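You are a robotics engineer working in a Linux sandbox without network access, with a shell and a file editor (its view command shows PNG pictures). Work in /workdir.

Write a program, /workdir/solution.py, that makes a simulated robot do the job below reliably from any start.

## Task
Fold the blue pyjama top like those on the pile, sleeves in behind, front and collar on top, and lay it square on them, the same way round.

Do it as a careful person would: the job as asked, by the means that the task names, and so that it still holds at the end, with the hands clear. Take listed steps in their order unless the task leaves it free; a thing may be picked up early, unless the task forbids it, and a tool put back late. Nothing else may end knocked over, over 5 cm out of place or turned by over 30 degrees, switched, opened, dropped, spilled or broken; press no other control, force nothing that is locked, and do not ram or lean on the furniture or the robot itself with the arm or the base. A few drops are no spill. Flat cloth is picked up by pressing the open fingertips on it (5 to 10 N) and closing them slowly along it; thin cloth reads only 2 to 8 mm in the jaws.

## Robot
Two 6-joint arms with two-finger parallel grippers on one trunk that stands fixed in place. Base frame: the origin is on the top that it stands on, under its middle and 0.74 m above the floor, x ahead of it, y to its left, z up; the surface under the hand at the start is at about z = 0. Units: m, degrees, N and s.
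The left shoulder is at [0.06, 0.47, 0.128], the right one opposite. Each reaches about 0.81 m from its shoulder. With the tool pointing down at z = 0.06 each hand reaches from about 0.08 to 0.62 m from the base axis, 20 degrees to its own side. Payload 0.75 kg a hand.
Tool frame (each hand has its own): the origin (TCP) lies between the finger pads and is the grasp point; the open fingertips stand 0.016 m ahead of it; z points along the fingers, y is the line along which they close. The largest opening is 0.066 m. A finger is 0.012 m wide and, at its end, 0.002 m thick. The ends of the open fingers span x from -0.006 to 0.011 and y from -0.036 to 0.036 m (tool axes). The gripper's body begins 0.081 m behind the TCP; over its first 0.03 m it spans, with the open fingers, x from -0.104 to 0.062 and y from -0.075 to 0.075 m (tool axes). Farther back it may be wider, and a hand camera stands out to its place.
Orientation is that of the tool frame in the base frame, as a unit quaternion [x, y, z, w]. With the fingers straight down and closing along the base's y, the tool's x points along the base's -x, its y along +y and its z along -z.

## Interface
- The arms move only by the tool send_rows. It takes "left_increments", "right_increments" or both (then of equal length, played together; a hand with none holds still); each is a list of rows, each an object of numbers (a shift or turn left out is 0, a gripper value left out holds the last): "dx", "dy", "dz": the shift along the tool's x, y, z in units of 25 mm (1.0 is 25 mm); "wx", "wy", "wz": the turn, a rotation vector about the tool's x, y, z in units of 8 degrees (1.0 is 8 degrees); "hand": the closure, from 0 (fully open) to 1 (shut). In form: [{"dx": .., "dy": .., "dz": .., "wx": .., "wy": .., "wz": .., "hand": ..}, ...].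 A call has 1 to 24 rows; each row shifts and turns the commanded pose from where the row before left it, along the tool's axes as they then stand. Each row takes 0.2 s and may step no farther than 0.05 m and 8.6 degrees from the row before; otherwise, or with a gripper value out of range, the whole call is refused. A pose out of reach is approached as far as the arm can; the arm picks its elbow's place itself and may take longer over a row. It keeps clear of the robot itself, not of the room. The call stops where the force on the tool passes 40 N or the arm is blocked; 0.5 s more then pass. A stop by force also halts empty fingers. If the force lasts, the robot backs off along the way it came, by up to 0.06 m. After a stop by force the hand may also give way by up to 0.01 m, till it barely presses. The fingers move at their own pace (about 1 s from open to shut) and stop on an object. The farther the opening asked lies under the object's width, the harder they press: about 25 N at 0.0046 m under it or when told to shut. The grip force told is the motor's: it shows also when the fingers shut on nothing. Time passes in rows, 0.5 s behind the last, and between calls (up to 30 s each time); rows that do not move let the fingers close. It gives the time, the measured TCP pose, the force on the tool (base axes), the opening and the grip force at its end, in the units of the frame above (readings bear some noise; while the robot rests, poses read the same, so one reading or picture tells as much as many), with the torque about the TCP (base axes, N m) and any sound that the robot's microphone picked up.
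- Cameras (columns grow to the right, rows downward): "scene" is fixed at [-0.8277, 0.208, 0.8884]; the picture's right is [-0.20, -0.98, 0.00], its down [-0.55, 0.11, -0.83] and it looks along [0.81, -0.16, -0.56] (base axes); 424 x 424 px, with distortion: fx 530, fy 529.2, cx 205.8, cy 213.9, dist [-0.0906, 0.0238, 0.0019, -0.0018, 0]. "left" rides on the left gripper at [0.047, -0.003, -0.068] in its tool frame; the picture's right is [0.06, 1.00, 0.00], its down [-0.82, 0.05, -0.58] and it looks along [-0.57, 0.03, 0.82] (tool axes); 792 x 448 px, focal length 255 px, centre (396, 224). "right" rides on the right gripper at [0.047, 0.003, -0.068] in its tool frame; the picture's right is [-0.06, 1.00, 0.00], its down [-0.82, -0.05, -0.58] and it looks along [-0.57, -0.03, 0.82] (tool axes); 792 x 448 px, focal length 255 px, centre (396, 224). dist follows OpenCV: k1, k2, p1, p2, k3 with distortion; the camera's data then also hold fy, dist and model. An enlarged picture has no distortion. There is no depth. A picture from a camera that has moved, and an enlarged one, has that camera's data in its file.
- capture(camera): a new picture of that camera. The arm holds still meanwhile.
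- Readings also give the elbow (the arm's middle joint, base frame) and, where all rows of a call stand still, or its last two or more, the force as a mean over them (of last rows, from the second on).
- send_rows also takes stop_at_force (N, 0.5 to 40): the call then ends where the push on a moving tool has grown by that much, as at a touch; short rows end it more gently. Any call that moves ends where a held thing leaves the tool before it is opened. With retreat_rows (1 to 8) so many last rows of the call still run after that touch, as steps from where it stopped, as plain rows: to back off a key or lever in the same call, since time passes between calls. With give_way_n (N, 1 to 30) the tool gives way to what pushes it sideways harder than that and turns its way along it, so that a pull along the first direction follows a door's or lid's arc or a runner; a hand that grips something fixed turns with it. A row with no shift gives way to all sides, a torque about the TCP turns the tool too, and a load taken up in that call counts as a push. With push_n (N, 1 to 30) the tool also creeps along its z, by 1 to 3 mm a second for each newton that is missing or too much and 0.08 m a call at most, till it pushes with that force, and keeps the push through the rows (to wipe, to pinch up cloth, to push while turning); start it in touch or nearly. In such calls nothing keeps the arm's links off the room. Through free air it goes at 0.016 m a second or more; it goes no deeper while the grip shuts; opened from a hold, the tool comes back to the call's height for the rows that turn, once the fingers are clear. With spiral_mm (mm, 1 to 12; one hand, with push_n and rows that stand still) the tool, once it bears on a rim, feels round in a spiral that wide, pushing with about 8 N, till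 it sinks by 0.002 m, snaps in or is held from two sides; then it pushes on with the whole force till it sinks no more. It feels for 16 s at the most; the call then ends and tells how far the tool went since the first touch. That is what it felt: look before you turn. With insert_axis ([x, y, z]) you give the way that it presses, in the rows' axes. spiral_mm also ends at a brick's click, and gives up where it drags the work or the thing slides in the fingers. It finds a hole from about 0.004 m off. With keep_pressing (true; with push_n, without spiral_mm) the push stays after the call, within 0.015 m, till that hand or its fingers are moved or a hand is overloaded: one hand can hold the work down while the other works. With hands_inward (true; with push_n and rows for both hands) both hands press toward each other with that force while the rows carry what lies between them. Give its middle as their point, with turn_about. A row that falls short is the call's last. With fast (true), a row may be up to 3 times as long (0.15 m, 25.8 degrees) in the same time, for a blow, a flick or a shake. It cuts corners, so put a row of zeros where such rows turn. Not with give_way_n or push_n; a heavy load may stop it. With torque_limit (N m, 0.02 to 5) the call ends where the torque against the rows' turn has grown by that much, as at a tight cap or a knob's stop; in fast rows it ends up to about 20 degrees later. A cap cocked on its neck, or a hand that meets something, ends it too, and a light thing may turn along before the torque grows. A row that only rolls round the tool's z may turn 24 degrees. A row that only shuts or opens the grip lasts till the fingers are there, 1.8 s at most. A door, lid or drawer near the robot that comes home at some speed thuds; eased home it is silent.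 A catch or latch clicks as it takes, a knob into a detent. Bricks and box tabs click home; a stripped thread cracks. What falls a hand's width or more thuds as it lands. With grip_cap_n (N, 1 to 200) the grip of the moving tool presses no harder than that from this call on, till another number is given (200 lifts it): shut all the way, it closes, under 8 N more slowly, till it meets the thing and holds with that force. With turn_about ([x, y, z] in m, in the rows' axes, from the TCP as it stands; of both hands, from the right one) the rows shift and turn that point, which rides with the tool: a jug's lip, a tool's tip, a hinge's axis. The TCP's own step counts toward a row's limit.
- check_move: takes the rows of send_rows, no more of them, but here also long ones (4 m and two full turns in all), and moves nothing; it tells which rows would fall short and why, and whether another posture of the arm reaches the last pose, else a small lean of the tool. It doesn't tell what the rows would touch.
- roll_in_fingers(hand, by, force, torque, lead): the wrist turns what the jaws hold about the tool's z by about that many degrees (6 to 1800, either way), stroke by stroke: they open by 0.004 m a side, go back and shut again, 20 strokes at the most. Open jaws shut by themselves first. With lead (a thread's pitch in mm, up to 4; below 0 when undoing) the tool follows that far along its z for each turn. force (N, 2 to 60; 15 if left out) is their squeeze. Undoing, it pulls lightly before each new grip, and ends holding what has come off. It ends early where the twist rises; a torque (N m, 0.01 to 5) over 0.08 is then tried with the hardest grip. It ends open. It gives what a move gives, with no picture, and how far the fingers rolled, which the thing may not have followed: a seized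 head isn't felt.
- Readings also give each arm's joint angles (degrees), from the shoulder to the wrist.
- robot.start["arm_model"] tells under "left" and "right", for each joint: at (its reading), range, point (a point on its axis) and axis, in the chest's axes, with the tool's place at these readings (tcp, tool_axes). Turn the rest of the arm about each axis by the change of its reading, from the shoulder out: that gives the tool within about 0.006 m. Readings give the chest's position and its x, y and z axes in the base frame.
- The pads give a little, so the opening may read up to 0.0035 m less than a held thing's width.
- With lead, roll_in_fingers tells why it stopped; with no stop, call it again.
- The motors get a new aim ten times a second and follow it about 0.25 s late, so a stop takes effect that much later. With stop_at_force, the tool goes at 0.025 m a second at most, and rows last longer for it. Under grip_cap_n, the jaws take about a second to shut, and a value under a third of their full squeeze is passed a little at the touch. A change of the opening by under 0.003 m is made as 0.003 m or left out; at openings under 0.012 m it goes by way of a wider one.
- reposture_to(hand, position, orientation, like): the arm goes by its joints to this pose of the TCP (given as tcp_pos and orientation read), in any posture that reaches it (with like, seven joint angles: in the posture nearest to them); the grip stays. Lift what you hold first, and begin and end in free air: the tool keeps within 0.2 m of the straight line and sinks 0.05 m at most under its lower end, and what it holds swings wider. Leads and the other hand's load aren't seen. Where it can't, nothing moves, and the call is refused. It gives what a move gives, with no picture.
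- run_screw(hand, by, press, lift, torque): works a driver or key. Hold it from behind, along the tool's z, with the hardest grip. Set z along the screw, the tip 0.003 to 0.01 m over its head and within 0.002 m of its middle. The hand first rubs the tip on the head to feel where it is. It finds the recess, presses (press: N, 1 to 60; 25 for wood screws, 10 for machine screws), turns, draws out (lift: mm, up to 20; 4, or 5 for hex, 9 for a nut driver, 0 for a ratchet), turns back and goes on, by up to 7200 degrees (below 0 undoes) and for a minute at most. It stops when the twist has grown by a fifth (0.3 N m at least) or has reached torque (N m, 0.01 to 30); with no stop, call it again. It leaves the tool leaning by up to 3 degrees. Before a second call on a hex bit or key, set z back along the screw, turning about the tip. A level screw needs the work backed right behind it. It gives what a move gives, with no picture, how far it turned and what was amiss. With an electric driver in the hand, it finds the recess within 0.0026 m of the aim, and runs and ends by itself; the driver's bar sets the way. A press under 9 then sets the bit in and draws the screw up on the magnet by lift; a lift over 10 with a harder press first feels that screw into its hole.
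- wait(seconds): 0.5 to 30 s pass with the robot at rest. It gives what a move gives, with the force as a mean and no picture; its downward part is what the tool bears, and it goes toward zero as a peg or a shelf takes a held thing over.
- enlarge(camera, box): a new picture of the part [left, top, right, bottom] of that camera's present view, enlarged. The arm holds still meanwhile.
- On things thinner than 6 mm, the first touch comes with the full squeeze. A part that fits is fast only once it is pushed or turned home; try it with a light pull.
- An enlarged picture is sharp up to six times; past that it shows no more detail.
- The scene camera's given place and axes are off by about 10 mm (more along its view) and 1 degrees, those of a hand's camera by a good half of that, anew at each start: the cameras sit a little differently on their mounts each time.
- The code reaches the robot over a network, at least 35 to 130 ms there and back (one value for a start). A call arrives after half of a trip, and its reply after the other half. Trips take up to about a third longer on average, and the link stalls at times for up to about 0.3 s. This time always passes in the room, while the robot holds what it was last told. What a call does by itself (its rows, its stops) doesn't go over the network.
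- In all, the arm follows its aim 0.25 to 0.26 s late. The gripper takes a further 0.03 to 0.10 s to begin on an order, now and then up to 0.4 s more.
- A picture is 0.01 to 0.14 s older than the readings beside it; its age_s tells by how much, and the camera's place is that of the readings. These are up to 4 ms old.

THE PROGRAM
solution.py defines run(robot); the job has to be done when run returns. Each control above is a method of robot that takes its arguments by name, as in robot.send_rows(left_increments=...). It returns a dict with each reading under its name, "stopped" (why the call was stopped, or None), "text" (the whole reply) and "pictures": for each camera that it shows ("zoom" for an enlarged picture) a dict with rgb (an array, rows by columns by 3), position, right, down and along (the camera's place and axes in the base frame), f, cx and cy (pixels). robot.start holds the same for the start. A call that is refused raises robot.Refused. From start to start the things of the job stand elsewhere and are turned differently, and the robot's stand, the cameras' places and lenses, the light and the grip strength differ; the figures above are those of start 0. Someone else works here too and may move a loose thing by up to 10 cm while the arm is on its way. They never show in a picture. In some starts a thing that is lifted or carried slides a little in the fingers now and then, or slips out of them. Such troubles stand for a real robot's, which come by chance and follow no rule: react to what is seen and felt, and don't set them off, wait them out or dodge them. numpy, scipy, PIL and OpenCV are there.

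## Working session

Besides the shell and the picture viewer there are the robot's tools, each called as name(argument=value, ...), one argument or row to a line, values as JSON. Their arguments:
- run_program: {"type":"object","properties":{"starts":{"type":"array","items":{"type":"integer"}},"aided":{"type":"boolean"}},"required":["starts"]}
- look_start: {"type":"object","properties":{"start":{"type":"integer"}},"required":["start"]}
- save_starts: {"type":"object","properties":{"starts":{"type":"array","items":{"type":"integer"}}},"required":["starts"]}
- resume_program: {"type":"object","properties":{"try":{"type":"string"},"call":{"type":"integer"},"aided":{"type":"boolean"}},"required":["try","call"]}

Start 0 reads:
t: 0.0
left_tcp_pos: [0.2557, 0.3318, 0.3653]
left_orientation: [0.0, 1.0, 0.003, -0.002]
left_force: [-0.1, 0.6, -0.5]
left_moment: [0.02, -0.02, 0.01]
left_finger_gap: 0.0659
left_grip_force: 0.1
left_joint angles: [35.3, -16.5, 0.0, 80.4, 0.0, 116.6, 35.2]
left_elbow: [0.0369, 0.4861, 0.4329]
right_tcp_pos: [0.3959, -0.4701, 0.2051]
right_orientation: [-0.002, 1.0, -0.001, -0.004]
right_force: [0.3, 0.3, -0.7]
right_moment: [0.0, -0.03, 0.01]
right_finger_gap: 0.0659
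right_grip_force: 0.0
right_joint angles: [0.1, -3.9, 0.0, 99.1, -0.1, 85.4, -0.2]
right_elbow: [0.0991, -0.4701, 0.431]
chest position: [0.0001, 0.0001, 0.1279]
chest axes: [[1.0, 0.0, 0.0], [0.0, 1.0, 0.0], [0.0, 0.0, 1.0]]
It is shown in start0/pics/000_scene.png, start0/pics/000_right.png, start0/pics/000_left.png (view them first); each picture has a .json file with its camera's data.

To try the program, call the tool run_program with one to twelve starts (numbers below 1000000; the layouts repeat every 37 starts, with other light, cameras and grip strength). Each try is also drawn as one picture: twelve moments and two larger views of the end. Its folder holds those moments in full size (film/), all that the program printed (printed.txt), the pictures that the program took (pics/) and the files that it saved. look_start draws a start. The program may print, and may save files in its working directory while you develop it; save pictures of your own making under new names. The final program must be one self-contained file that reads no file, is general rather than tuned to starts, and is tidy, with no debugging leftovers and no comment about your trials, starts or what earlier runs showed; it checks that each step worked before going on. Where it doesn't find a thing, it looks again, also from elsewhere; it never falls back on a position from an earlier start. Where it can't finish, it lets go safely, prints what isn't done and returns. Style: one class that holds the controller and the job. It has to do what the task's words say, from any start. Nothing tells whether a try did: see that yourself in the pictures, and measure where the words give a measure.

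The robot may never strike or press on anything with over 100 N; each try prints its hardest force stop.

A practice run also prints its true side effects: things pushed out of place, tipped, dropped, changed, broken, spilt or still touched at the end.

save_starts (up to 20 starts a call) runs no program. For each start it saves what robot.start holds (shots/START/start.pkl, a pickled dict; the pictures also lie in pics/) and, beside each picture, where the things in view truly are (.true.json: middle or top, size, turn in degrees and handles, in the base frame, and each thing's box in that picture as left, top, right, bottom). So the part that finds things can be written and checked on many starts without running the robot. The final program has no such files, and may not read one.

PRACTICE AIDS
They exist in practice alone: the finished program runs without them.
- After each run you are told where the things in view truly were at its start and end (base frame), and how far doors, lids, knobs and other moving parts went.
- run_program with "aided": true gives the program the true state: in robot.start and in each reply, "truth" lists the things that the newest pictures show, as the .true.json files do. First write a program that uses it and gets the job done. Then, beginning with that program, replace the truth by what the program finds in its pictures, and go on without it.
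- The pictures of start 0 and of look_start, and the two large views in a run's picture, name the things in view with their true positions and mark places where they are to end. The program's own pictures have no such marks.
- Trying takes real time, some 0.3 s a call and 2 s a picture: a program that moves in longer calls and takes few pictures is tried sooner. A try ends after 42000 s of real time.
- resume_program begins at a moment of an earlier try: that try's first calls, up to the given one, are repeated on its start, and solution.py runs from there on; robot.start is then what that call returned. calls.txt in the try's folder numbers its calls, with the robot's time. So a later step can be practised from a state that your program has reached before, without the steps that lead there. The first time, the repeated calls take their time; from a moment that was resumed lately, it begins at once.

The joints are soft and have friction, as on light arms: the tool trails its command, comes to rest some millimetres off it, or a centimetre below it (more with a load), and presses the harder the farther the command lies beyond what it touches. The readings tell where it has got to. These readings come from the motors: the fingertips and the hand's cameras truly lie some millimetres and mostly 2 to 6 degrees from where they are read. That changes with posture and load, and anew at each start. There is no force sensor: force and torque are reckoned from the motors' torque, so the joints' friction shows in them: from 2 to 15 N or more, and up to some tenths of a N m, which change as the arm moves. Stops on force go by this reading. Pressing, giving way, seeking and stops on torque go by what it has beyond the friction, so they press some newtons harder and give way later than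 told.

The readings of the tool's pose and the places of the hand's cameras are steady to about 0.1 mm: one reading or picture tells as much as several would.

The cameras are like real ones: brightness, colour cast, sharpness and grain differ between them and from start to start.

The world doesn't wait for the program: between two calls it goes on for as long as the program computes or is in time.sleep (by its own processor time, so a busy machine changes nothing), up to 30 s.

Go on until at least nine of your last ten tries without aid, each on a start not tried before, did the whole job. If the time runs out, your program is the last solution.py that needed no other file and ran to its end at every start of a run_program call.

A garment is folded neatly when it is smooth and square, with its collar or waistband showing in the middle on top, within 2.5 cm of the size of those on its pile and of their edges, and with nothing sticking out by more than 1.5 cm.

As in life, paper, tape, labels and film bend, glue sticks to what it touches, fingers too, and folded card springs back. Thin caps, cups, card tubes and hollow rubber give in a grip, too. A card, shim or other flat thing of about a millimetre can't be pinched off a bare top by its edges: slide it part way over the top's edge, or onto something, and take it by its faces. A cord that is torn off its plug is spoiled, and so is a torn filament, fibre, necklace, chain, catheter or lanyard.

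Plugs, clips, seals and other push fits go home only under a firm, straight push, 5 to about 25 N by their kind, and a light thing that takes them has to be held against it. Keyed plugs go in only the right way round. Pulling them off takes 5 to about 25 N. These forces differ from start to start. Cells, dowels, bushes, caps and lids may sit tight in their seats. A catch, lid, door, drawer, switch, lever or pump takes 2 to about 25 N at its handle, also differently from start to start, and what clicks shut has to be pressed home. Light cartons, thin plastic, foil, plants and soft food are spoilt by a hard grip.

```bash
cd /workdir && ls -laR . | head -50 && cat start0/pics/*.json; nproc; free -g; python3 -c "import sys; print(sys.version)"; pip list 2>/dev/null
```

```text
.:
total 16
drwxr-xr-x  4 agent agent 4096 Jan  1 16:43 .
drwxr-xr-x 22 root  root  4096 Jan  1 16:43 ..
drwxr-xr-x  2 agent agent 4096 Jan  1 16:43 pics
drwxr-xr-x  3 agent agent 4096 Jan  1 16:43 start0

./pics:
total 8
drwxr-xr-x 2 agent agent 4096 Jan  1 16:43 .
drwxr-xr-x 4 agent agent 4096 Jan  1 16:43 ..

./start0:
total 12
drwxr-xr-x 3 agent agent 4096 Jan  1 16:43 .
drwxr-xr-x 4 agent agent 4096 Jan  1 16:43 ..
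drwxr-xr-x 2 agent agent 4096 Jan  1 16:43 pics

./start0/pics:
total 1056
drwxr-xr-x 2 agent agent   4096 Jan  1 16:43 .
drwxr-xr-x 3 agent agent   4096 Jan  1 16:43 ..
-rw-r--r-- 1 agent agent    198 Jan  1  1970 000_left.json
-rw-r--r-- 1 agent agent 450337 Jan  1  1970 000_left.png
-rw-r--r-- 1 agent agent    201 Jan  1  1970 000_right.json
-rw-r--r-- 1 agent agent 364119 Jan  1  1970 000_right.png
-rw-r--r-- 1 agent agent    278 Jan  1  1970 000_scene.json
-rw-r--r-- 1 agent agent 245738 Jan  1  1970 000_scene.png
{"position": [0.2073, 0.3278, 0.4342], "right": [-0.0589, 0.9982, 0.0035], "down": [0.8193, 0.0464, 0.5715], "along": [0.5704, 0.0366, -0.8206], "f": 255.3, "cx": 396.0, "cy": 224.0, "age_s": 0.095}{"position": [0.3495, -0.4679, 0.2737], "right": [0.0573, 0.9984, -0.0035], "down": [0.8213, -0.0452, 0.5686], "along": [0.5676, -0.0354, -0.8226], "f": 255.3, "cx": 396.0, "cy": 224.0, "age_s": 0.095}{"position": [-0.8277, 0.208, 0.8884], "right": [-0.1964, -0.9805, 0.0], "down": [-0.5452, 0.1092, -0.8311], "along": [0.8149, -0.1632, -0.5561], "f": 530.0, "cx": 205.8, "cy": 213.9, "fy": 529.2, "dist": [-0.0906, 0.0238, 0.0019, -0.0018, 0], "model": "radial", "age_s": 0.111}2
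               total        used        free      shared  buff/cache   available
Mem:               3           0           3           0           0           3
Swap:              0           0           0
3.13.15 (main, Aug  5 2026, 12:25:43) [GCC 15.3.0]
```

View /workdir/start0/pics/000_scene.png

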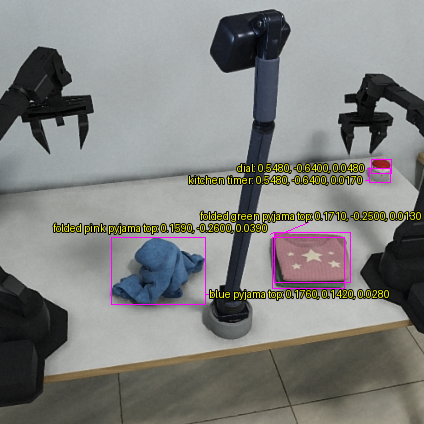

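View /workdir/start0/pics/000_left.png

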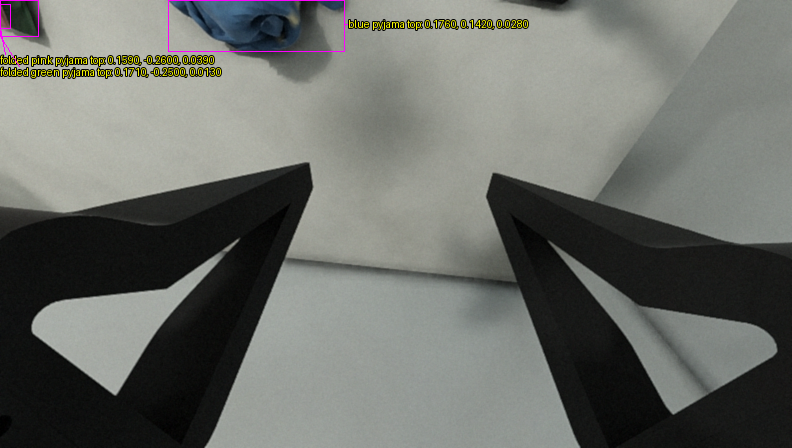

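View /workdir/start0/pics/000_right.png

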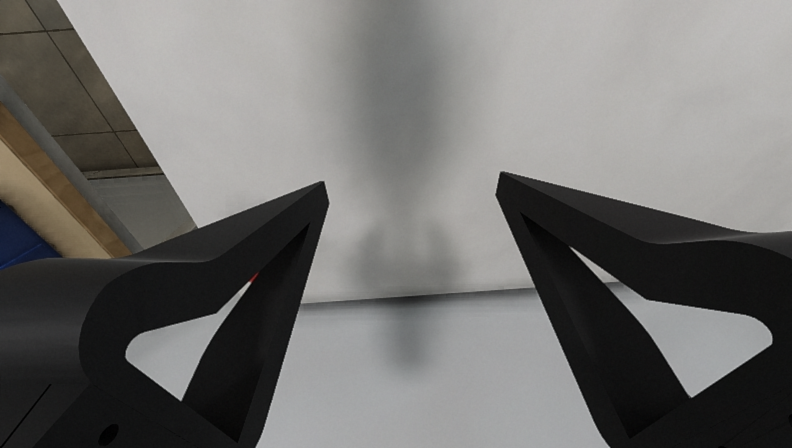

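save_starts(
  starts=[0,1,2,3,4,5,6,7,8,9,10,11,12,13,14,15,16,17,18,19],
)

```text
shots/0: start.pkl, pics/000_scene.true.json, pics/000_right.true.json, pics/000_left.true.json
shots/1: start.pkl, pics/000_scene.true.json, pics/000_right.true.json, pics/000_left.true.json
shots/2: start.pkl, pics/000_scene.true.json, pics/000_right.true.json, pics/000_left.true.json
shots/3: start.pkl, pics/000_scene.true.json, pics/000_right.true.json, pics/000_left.true.json
shots/4: start.pkl, pics/000_scene.true.json, pics/000_right.true.json, pics/000_left.true.json
shots/5: start.pkl, pics/000_scene.true.json, pics/000_right.true.json, pics/000_left.true.json
shots/6: start.pkl, pics/000_scene.true.json, pics/000_right.true.json, pics/000_left.true.json
shots/7: start.pkl, pics/000_scene.true.json, pics/000_right.true.json, pics/000_left.true.json
shots/8: start.pkl, pics/000_scene.true.json, pics/000_right.true.json, pics/000_left.true.json
shots/9: start.pkl, pics/000_scene.true.json, pics/000_right.true.json, pics/000_left.true.json
shots/10: start.pkl, pics/000_scene.true.json, pics/000_right.true.json, pics/000_left.true.json
shots/11: start.pkl, pics/000_scene.true.json, pics/000_right.true.json, pics/000_left.true.json
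shots/12: start.pkl, pics/000_scene.true.json, pics/000_right.true.json, pics/000_left.true.json
shots/13: start.pkl, pics/000_scene.true.json, pics/000_right.true.json, pics/000_left.true.json
shots/14: start.pkl, pics/000_scene.true.json, pics/000_right.true.json, pics/000_left.true.json
shots/15: start.pkl, pics/000_scene.true.json, pics/000_right.true.json, pics/000_left.true.json
shots/16: start.pkl, pics/000_scene.true.json, pics/000_right.true.json, pics/000_left.true.json
shots/17: start.pkl, pics/000_scene.true.json, pics/000_right.true.json, pics/000_left.true.json
shots/18: start.pkl, pics/000_scene.true.json, pics/000_right.true.json, pics/000_left.true.json
shots/19: start.pkl, pics/000_scene.true.json, pics/000_right.true.json, pics/000_left.true.json
```

look_start(
  start=1,
)

```text
t: 0.0
left_tcp_pos: [0.3962, 0.4696, 0.2049]
left_orientation: [0.0, 1.0, 0.001, -0.003]
left_force: [0.3, -0.6, 0.2]
left_moment: [-0.02, 0.0, -0.02]
left_finger_gap: 0.0659
left_grip_force: 0.0
left_joint angles: [0.1, -3.9, 0.0, 99.0, -0.1, 85.4, 0.1]
left_elbow: [0.0991, 0.4699, 0.431]
right_tcp_pos: [0.3624, -0.4682, 0.3285]
right_orientation: [-0.001, 1.0, -0.001, -0.004]
right_force: [-0.7, 0.4, -0.7]
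right_moment: [0.0, -0.03, 0.0]
right_finger_gap: 0.0659
right_grip_force: 0.0
right_joint angles: [0.4, -7.5, 0.0, 79.0, -0.1, 109.0, 0.2]
right_elbow: [0.0802, -0.4703, 0.4329]
chest position: [-0.0001, 0.0, 0.128]
chest axes: [[1.0, -0.0002, 0.0], [0.0002, 1.0, 0.0], [0.0, 0.0, 1.0]]
pictures: runs/002_start1/pics/000_scene.png, runs/002_start1/pics/000_right.png, runs/002_start1/pics/000_left.png
```

save_starts(
  starts=[20,21,22,23,24,25,26,27,28,29,30,31,32,33,34,35,36],
)

```text
shots/20: start.pkl, pics/000_scene.true.json, pics/000_right.true.json, pics/000_left.true.json
shots/21: start.pkl, pics/000_scene.true.json, pics/000_right.true.json, pics/000_left.true.json
shots/22: start.pkl, pics/000_scene.true.json, pics/000_right.true.json, pics/000_left.true.json
shots/23: start.pkl, pics/000_scene.true.json, pics/000_right.true.json, pics/000_left.true.json
shots/24: start.pkl, pics/000_scene.true.json, pics/000_right.true.json, pics/000_left.true.json
shots/25: start.pkl, pics/000_scene.true.json, pics/000_right.true.json, pics/000_left.true.json
shots/26: start.pkl, pics/000_scene.true.json, pics/000_right.true.json, pics/000_left.true.json
shots/27: start.pkl, pics/000_scene.true.json, pics/000_right.true.json, pics/000_left.true.json
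shots/28: start.pkl, pics/000_scene.true.json, pics/000_right.true.json, pics/000_left.true.json
shots/29: start.pkl, pics/000_scene.true.json, pics/000_right.true.json, pics/000_left.true.json
shots/30: start.pkl, pics/000_scene.true.json, pics/000_right.true.json, pics/000_left.true.json
shots/31: start.pkl, pics/000_scene.true.json, pics/000_right.true.json, pics/000_left.true.json
shots/32: start.pkl, pics/000_scene.true.json, pics/000_right.true.json, pics/000_left.true.json
shots/33: start.pkl, pics/000_scene.true.json, pics/000_right.true.json, pics/000_left.true.json
shots/34: start.pkl, pics/000_scene.true.json, pics/000_right.true.json, pics/000_left.true.json
shots/35: start.pkl, pics/000_scene.true.json, pics/000_right.true.json, pics/000_left.true.json
shots/36: start.pkl, pics/000_scene.true.json, pics/000_right.true.json, pics/000_left.true.json
```

```bash
cd /workdir && ls shots/0 shots/0/pics; cat shots/0/pics/000_scene.true.json; python3 -c "
import pickle
s=pickle.load(open('shots/0/start.pkl','rb'))
for k,v in s.items():
    if k=='pictures':
        for c,p in v.items(): print(c,{a:(b if a!='rgb' else b.shape) for a,b in p.items()})
    else: print(k,':',v)
"; python3 -c "import numpy,scipy,cv2,PIL; print(numpy.__version__,scipy.__version__,cv2.__version__,PIL.__version__)"; python3 -c "import matplotlib" ; python3 -c "import mujoco"; python3 -c "import torch"; python3 -c "import numba"; which gcc g++ cc clang
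```

```text
shots/0:
pics
start.pkl

shots/0/pics:
000_left.json
000_left.png
000_left.true.json
000_right.json
000_right.png
000_right.true.json
000_scene.json
000_scene.png
000_scene.true.json
{"time_s": 0.0, "things": [{"name": "blue pyjama top", "centre": [0.176, 0.142, 0.028], "corners": [[0.087, 0.156, 0.032], [0.201, 0.021, 0.035], [0.262, 0.106, 0.01], [0.149, 0.261, 0.011]], "top_z": 0.102, "own_corners": [[0.2, 0.235, 0.004], [0.214, 0.025, 0.002], [0.168, 0.127, 0.001], [0.153, 0.139, 0.001]], "lies_open": 0.16, "neck": [0.245, 0.11, 0.002], "box": [111, 237, 205, 304]}, {"name": "dial", "centre": [0.548, -0.64, 0.048], "moves": "turns", "axis": [0.0, 0.0, -1.0], "pivot": [0.548, -0.64, 0.039], "now": 0.0, "shut_open": [0.0, 355.0], "box": [371, 159, 391, 173]}, {"name": "kitchen timer", "centre": [0.548, -0.64, 0.017], "size": [0.062, 0.062, 0.034], "yaw": -105.0, "tilt": 0, "foot_top_z": [0.0, 0.035], "box": [369, 168, 390, 182]}, {"name": "folded pink pyjama top", "centre": [0.159, -0.26, 0.039], "size": [0.203, 0.204, 0.026], "yaw": -100.0, "tilt": 0, "foot_top_z": [0.026, 0.052], "box": [274, 232, 350, 282]}, {"name": "folded green pyjama top", "centre": [0.171, -0.25, 0.013], "size": [0.203, 0.204, 0.026], "yaw": -103.0, "tilt": 0, "foot_top_z": [-0.002, 0.028], "box": [272, 237, 344, 288]}]}stopped : None
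text : t: 0.0
left_tcp_pos: [0.2557, 0.3318, 0.3653]
left_orientation: [0.0, 1.0, 0.003, -0.002]
left_force: [-0.1, 0.6, -0.5]
left_moment: [0.02, -0.02, 0.01]
left_finger_gap: 0.0659
left_grip_force: 0.1
left_joint angles: [35.3, -16.5, 0.0, 80.4, 0.0, 116.6, 35.2]
left_elbow: [0.0369, 0.4861, 0.4329]
right_tcp_pos: [0.3959, -0.4701, 0.2051]
right_orientation: [-0.002, 1.0, -0.001, -0.004]
right_force: [0.3, 0.3, -0.7]
right_moment: [0.0, -0.03, 0.01]
right_finger_gap: 0.0659
right_grip_force: 0.0
right_joint angles: [0.1, -3.9, 0.0, 99.1, -0.1, 85.4, -0.2]
right_elbow: [0.0991, -0.4701, 0.431]
chest position: [0.0001, 0.0001, 0.1279]
chest axes: [[1.0, 0.0, 0.0], [0.0, 1.0, 0.0], [0.0, 0.0, 1.0]]
t : 0.0
left_tcp_pos : [0.2557, 0.3318, 0.3653]
left_orientation : [0.0, 1.0, 0.003, -0.002]
left_force : [-0.1, 0.6, -0.5]
left_moment : [0.02, -0.02, 0.01]
left_finger_gap : 0.0659
left_grip_force : 0.1
left_joint angles : [35.3, -16.5, 0.0, 80.4, 0.0, 116.6, 35.2]
left_elbow : [0.0369, 0.4861, 0.4329]
right_tcp_pos : [0.3959, -0.4701, 0.2051]
right_orientation : [-0.002, 1.0, -0.001, -0.004]
right_force : [0.3, 0.3, -0.7]
right_moment : [0.0, -0.03, 0.01]
right_finger_gap : 0.0659
right_grip_force : 0.0
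right_joint angles : [0.1, -3.9, 0.0, 99.1, -0.1, 85.4, -0.2]
right_elbow : [0.0991, -0.4701, 0.431]
chest position : [0.0001, 0.0001, 0.1279]
chest axes : [[1.0, 0.0, 0.0], [0.0, 1.0, 0.0], [0.0, 0.0, 1.0]]
scene {'position': array([-0.8277,  0.208 ,  0.8884]), 'right': array([-0.1964, -0.9805,  0.    ]), 'down': array([-0.5452,  0.1092, -0.8311]), 'along': array([ 0.8149, -0.1632, -0.5561]), 'f': 530.0, 'cx': 205.8, 'cy': 213.9, 'fy': 529.2, 'dist': array([-0.0906,  0.0238,  0.0019, -0.0018,  0.    ]), 'model': 'radial', 'age_s': 0.111, 'rgb': (424, 424, 3)}
right {'position': array([ 0.3495, -0.4679,  0.2737]), 'right': array([ 0.0573,  0.9984, -0.0035]), 'down': array([ 0.8213, -0.0452,  0.5686]), 'along': array([ 0.5676, -0.0354, -0.8226]), 'f': 255.3, 'cx': 396.0, 'cy': 224.0, 'age_s': 0.095, 'rgb': (448, 792, 3)}
left {'position': array([0.2073, 0.3278, 0.4342]), 'right': array([-0.0589,  0.9982,  0.0035]), 'down': array([0.8193, 0.0464, 0.5715]), 'along': array([ 0.5704,  0.0366, -0.8206]), 'f': 255.3, 'cx': 396.0, 'cy': 224.0, 'age_s': 0.095, 'rgb': (448, 792, 3)}
arm_model : {'left': {'at': [35.27, -16.52, 0.0, 80.35, -0.02, 116.58, 35.19], 'range': [[-175.0, 175.0], [-104.0, 70.0], [0.0, 0.0], [2.0, 178.0], [-175.0, 175.0], [-105.0, 126.0], [-175.0, 175.0]], 'point': [[0.06, 0.47, -0.048], [0.06, 0.47, 0.0], [0.06, 0.47, 0.0], [0.037, 0.4863, 0.3046], [0.1835, 0.3826, 0.3928], [0.2568, 0.3308, 0.4369], [0.2562, 0.3313, 0.3321]], 'axis': [[0.0, 0.0, -1.0], [0.5774, 0.8164, 0.0], [0.0, 0.0, 0.0], [0.5774, 0.8164, 0.0], [-0.7327, 0.5182, -0.441], [0.5773, 0.8165, 0.0003], [0.0057, -0.0044, 1.0]], 'slides': [False, False, False, False, False, False, False], 'tcp': [0.2557, 0.3317, 0.2372], 'tool_axes': [[-1.0, 0.0005, 0.0049], [0.0005, 1.0, 0.0044], [-0.0049, 0.0044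, -1.0]]}, 'right': {'at': [0.06, -3.95, 0.0, 99.06, -0.13, 85.42, -0.15], 'range': [[-175.0, 175.0], [-104.0, 70.0], [0.0, 0.0], [2.0, 178.0], [-175.0, 175.0], [-105.0, 126.0], [-175.0, 175.0]], 'point': [[0.06, -0.47, -0.048], [0.06, -0.47, 0.0], [0.06, -0.47, 0.0], [0.0988, -0.47, 0.3034], [0.298, -0.4698, 0.2856], [0.3976, -0.4697, 0.2767], [0.3966, -0.4699, 0.172]], 'axis': [[0.0, 0.0, 1.0], [-0.001, 1.0, 0.0], [0.0, 0.0, 0.0], [-0.001, 1.0, 0.0], [0.996, 0.001, -0.0891], [-0.0012, 1.0, -0.0022], [-0.0092, -0.0022, -1.0]], 'slides': [False, False, False, False, False, False, False], 'tcp': [0.3958, -0.4701, 0.077], 'tool_axes': [[-1.0, -0.003, 0.0084], [-0.0031, 1.0, -0.0022], [-0.0084, -0.0022, -1.0]]}}
2.3.5 1.16.1 4.12.0 12.3.0Traceback (most recent call last):
  File "<string>", line 1, in <module>
    import matplotlib
ModuleNotFoundError: No module named 'matplotlib'
Traceback (most recent call last):
  File "<string>", line 1, in <module>
    import torch
ModuleNotFoundError: No module named 'torch'
Traceback (most recent call last):
  File "<string>", line 1, in <module>
    import numba
ModuleNotFoundError: No module named 'numba'
which: no gcc in (/usr/local/sbin:/usr/local/bin:/usr/sbin:/usr/bin:/sbin:/bin)
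which: no g++ in (/usr/local/sbin:/usr/local/bin:/usr/sbin:/usr/bin:/sbin:/bin)
which: no cc in (/usr/local/sbin:/usr/local/bin:/usr/sbin:/usr/bin:/sbin:/bin)
which: no clang in (/usr/local/sbin:/usr/local/bin:/usr/sbin:/usr/bin:/sbin:/bin)
```

```bash
cd /workdir && mkdir -p v tools && python3 -c "
import cv2,numpy as np,json
for g in range(4):
    ims=[]
    for s in range(g*12,min(37,g*12+12)):
        im=cv2.imread(f'shots/{s}/pics/000_scene.png'); cv2.putText(im,str(s),(5,20),0,0.7,(0,0,255),2); ims.append(im)
    while len(ims)<12: ims.append(np.zeros_like(ims[0]))
    cv2.imwrite(f'v/m{g}.png',np.vstack([np.hstack(ims[i*4:i*4+4]) for i in range(3)]))
for s in range(37):
    t=json.load(open(f'shots/{s}/pics/000_scene.true.json'))
    print(s,[(x['name'].replace(' pyjama top',''),x['centre'][:2],x.get('yaw'),x.get('size'),x.get('lies_open')) if 'pyjama' in x['name'] else (x['name'],x['centre'][:2]) for x in t['things']])
"; python3 -c "import mujoco; print(mujoco.__version__)"
```

```text
0 [('blue', [0.176, 0.142], None, None, 0.16), ('dial', [0.548, -0.64]), ('kitchen timer', [0.548, -0.64]), ('folded pink', [0.159, -0.26], -100.0, [0.203, 0.204, 0.026], None), ('folded green', [0.171, -0.25], -103.0, [0.203, 0.204, 0.026], None)]
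1 [('blue', [0.333, -0.177], None, None, 0.16), ('folded pink', [0.292, 0.268], 69.0, [0.203, 0.204, 0.026], None), ('folded green', [0.278, 0.261], 66.0, [0.203, 0.204, 0.026], None)]
2 [('blue', [0.185, -0.129], None, None, 0.15), ('folded pink', [0.228, 0.276], 74.0, [0.203, 0.204, 0.026], None), ('folded green', [0.215, 0.268], 71.0, [0.203, 0.204, 0.026], None)]
3 [('blue', [0.177, 0.206], None, None, 0.15), ('dial', [0.548, -0.54]), ('kitchen timer', [0.548, -0.54]), ('folded pink', [0.23, -0.298], -103.0, [0.203, 0.204, 0.026], None), ('folded green', [0.242, -0.288], -105.0, [0.203, 0.204, 0.026], None)]
4 [('blue', [0.194, -0.155], None, None, 0.15), ('folded pink', [0.132, 0.214], 82.0, [0.203, 0.204, 0.026], None), ('folded green', [0.122, 0.203], 80.0, [0.203, 0.204, 0.026], None)]
5 [('blue', [0.138, -0.219], None, None, 0.16), ('folded pink', [0.195, 0.204], 72.0, [0.203, 0.204, 0.026], None), ('folded green', [0.182, 0.197], 69.0, [0.203, 0.204, 0.026], None)]
6 [('blue', [0.189, 0.23], None, None, 0.15), ('dial', [0.548, -0.54]), ('kitchen timer', [0.548, -0.54]), ('folded pink', [0.235, -0.254], -58.0, [0.203, 0.204, 0.026], None), ('folded green', [0.23, -0.235], -61.0, [0.203, 0.204, 0.026], None)]
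7 [('blue', [0.28, -0.08], None, None, 0.15), ('folded pink', [0.305, 0.389], 118.0, [0.203, 0.204, 0.026], None), ('folded green', [0.313, 0.37], 115.0, [0.203, 0.204, 0.026], None)]
8 [('blue', [0.237, -0.143], None, None, 0.16), ('folded pink', [0.099, 0.211], 87.0, [0.203, 0.204, 0.026], None), ('folded green', [0.091, 0.198], 84.0, [0.203, 0.204, 0.026], None)]
9 [('blue', [0.273, -0.069], None, None, 0.16), ('folded pink', [0.197, 0.237], 111.0, [0.203, 0.204, 0.026], None), ('folded green', [0.208, 0.217], 108.0, [0.203, 0.204, 0.026], None)]
10 [('blue', [0.174, 0.05], None, None, 0.16), ('dial', [0.548, -0.64]), ('kitchen timer', [0.548, -0.64]), ('folded pink', [0.206, -0.266], -61.0, [0.203, 0.204, 0.026], None), ('folded green', [0.199, -0.246], -64.0, [0.203, 0.204, 0.026], None)]
11 [('blue', [0.237, 0.094], None, None, 0.16), ('folded pink', [0.295, 0.447], 77.0, [0.203, 0.204, 0.026], None), ('folded green', [0.283, 0.438], 74.0, [0.203, 0.204, 0.026], None)]
12 [('blue', [0.086, 0.14], None, None, 0.15), ('dial', [0.448, -0.64]), ('kitchen timer', [0.448, -0.64]), ('folded pink', [0.119, -0.229], -92.0, [0.203, 0.204, 0.026], None), ('folded green', [0.125, -0.216], -94.0, [0.203, 0.204, 0.026], None)]
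13 [('blue', [0.308, 0.023], None, None, 0.16), ('folded pink', [0.319, 0.517], 111.0, [0.203, 0.204, 0.026], None), ('folded green', [0.329, 0.498], 108.0, [0.203, 0.204, 0.026], None)]
14 [('blue', [0.293, -0.14], None, None, 0.16), ('folded pink', [0.256, 0.258], 89.0, [0.203, 0.204, 0.026], None), ('folded green', [0.252, 0.245], 87.0, [0.203, 0.204, 0.026], None)]
15 [('blue', [0.308, -0.074], None, None, 0.15), ('folded pink', [0.324, 0.323], 122.0, [0.203, 0.204, 0.026], None), ('folded green', [0.33, 0.303], 119.0, [0.203, 0.204, 0.026], None)]
16 [('blue', [0.157, 0.157], None, None, 0.16), ('dial', [0.548, -0.54]), ('kitchen timer', [0.548, -0.54]), ('folded pink', [0.234, -0.289], -92.0, [0.203, 0.204, 0.026], None), ('folded green', [0.24, -0.276], -95.0, [0.203, 0.204, 0.026], None)]
17 [('blue', [0.265, -0.226], None, None, 0.16), ('folded pink', [0.173, 0.273], 117.0, [0.203, 0.204, 0.026], None), ('folded green', [0.181, 0.254], 114.0, [0.203, 0.204, 0.026], None)]
18 [('blue', [0.151, 0.181], None, None, 0.15), ('dial', [0.548, -0.54]), ('kitchen timer', [0.548, -0.54]), ('folded pink', [0.138, -0.242], -75.0, [0.203, 0.204, 0.026], None), ('folded green', [0.129, -0.223], -78.0, [0.203, 0.204, 0.026], None)]
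19 [('blue', [0.15, 0.179], None, None, 0.16), ('dial', [0.548, -0.54]), ('kitchen timer', [0.548, -0.54]), ('folded pink', [0.249, -0.24], -124.0, [0.203, 0.204, 0.026], None), ('folded green', [0.266, -0.238], -126.0, [0.203, 0.204, 0.026], None)]
20 [('blue', [0.28, -0.152], None, None, 0.16), ('folded pink', [0.334, 0.342], 113.0, [0.203, 0.204, 0.026], None), ('folded green', [0.344, 0.323], 110.0, [0.203, 0.204, 0.026], None)]
21 [('blue', [0.277, 0.083], None, None, 0.16), ('folded pink', [0.299, 0.515], 107.0, [0.203, 0.204, 0.026], None), ('folded green', [0.308, 0.496], 105.0, [0.203, 0.204, 0.026], None)]
22 [('blue', [0.153, -0.102], None, None, 0.16), ('folded pink', [0.156, 0.224], 109.0, [0.203, 0.204, 0.026], None)]
23 [('blue', [0.131, 0.219], None, None, 0.16), ('dial', [0.548, -0.54]), ('kitchen timer', [0.548, -0.54]), ('folded pink', [0.245, -0.257], -99.0, [0.203, 0.204, 0.026], None), ('folded green', [0.256, -0.246], -101.0, [0.203, 0.204, 0.026], None)]
24 [('blue', [0.176, 0.076], None, None, 0.15), ('dial', [0.548, -0.64]), ('kitchen timer', [0.548, -0.64]), ('folded pink', [0.255, -0.26], -111.0, [0.203, 0.204, 0.026], None), ('folded green', [0.269, -0.253], -114.0, [0.203, 0.204, 0.026], None)]
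25 [('blue', [0.304, 0.0], None, None, 0.16), ('folded pink', [0.327, 0.395], 59.0, [0.203, 0.204, 0.026], None), ('folded green', [0.311, 0.392], 56.0, [0.203, 0.204, 0.026], None)]
26 [('blue', [0.186, -0.197], None, None, 0.15), ('folded pink', [0.305, 0.228], 85.0, [0.203, 0.204, 0.026], None), ('folded green', [0.295, 0.216], 82.0, [0.203, 0.204, 0.026], None)]
27 [('blue', [0.299, -0.121], None, None, 0.16), ('folded pink', [0.145, 0.207], 60.0, [0.203, 0.204, 0.026], None), ('folded green', [0.129, 0.203], 57.0, [0.203, 0.204, 0.026], None)]
28 [('blue', [0.297, -0.107], None, None, 0.16), ('folded pink', [0.25, 0.288], 125.0, [0.203, 0.204, 0.026], None), ('folded green', [0.255, 0.269], 122.0, [0.203, 0.204, 0.026], None)]
29 [('blue', [0.238, -0.116], None, None, 0.16), ('folded pink', [0.276, 0.182], 84.0, [0.203, 0.204, 0.026], None), ('folded green', [0.266, 0.17], 82.0, [0.203, 0.204, 0.026], None)]
30 [('blue', [0.266, -0.006], None, None, 0.16), ('folded pink', [0.313, 0.413], 59.0, [0.203, 0.204, 0.026], None), ('folded green', [0.297, 0.41], 56.0, [0.203, 0.204, 0.026], None)]
31 [('blue', [0.276, -0.093], None, None, 0.16), ('folded pink', [0.214, 0.238], 64.0, [0.203, 0.204, 0.026], None), ('folded green', [0.199, 0.233], 62.0, [0.203, 0.204, 0.026], None)]
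32 [('blue', [0.263, -0.088], None, None, 0.15), ('folded pink', [0.315, 0.423], 94.0, [0.203, 0.204, 0.026], None), ('folded green', [0.317, 0.409], 91.0, [0.203, 0.204, 0.026], None)]
33 [('blue', [0.142, -0.128], None, None, 0.15), ('folded pink', [0.064, 0.244], 92.0, [0.203, 0.204, 0.026], None)]
34 [('blue', [0.182, 0.174], None, None, 0.15), ('dial', [0.548, -0.54]), ('kitchen timer', [0.548, -0.54]), ('folded pink', [0.18, -0.26], -104.0, [0.203, 0.204, 0.026], None), ('folded green', [0.192, -0.251], -107.0, [0.203, 0.204, 0.026], None)]
35 [('blue', [0.154, 0.159], None, None, 0.16), ('dial', [0.548, -0.54]), ('kitchen timer', [0.548, -0.54]), ('folded pink', [0.249, -0.135], -64.0, [0.203, 0.204, 0.026], None), ('folded green', [0.241, -0.116], -67.0, [0.203, 0.204, 0.026], None)]
36 [('blue', [0.19, -0.197], None, None, 0.15), ('folded pink', [0.118, 0.229], 93.0, [0.203, 0.204, 0.026], None), ('folded green', [0.119, 0.215], 90.0, [0.203, 0.204, 0.026], None)]
3.10.0
```

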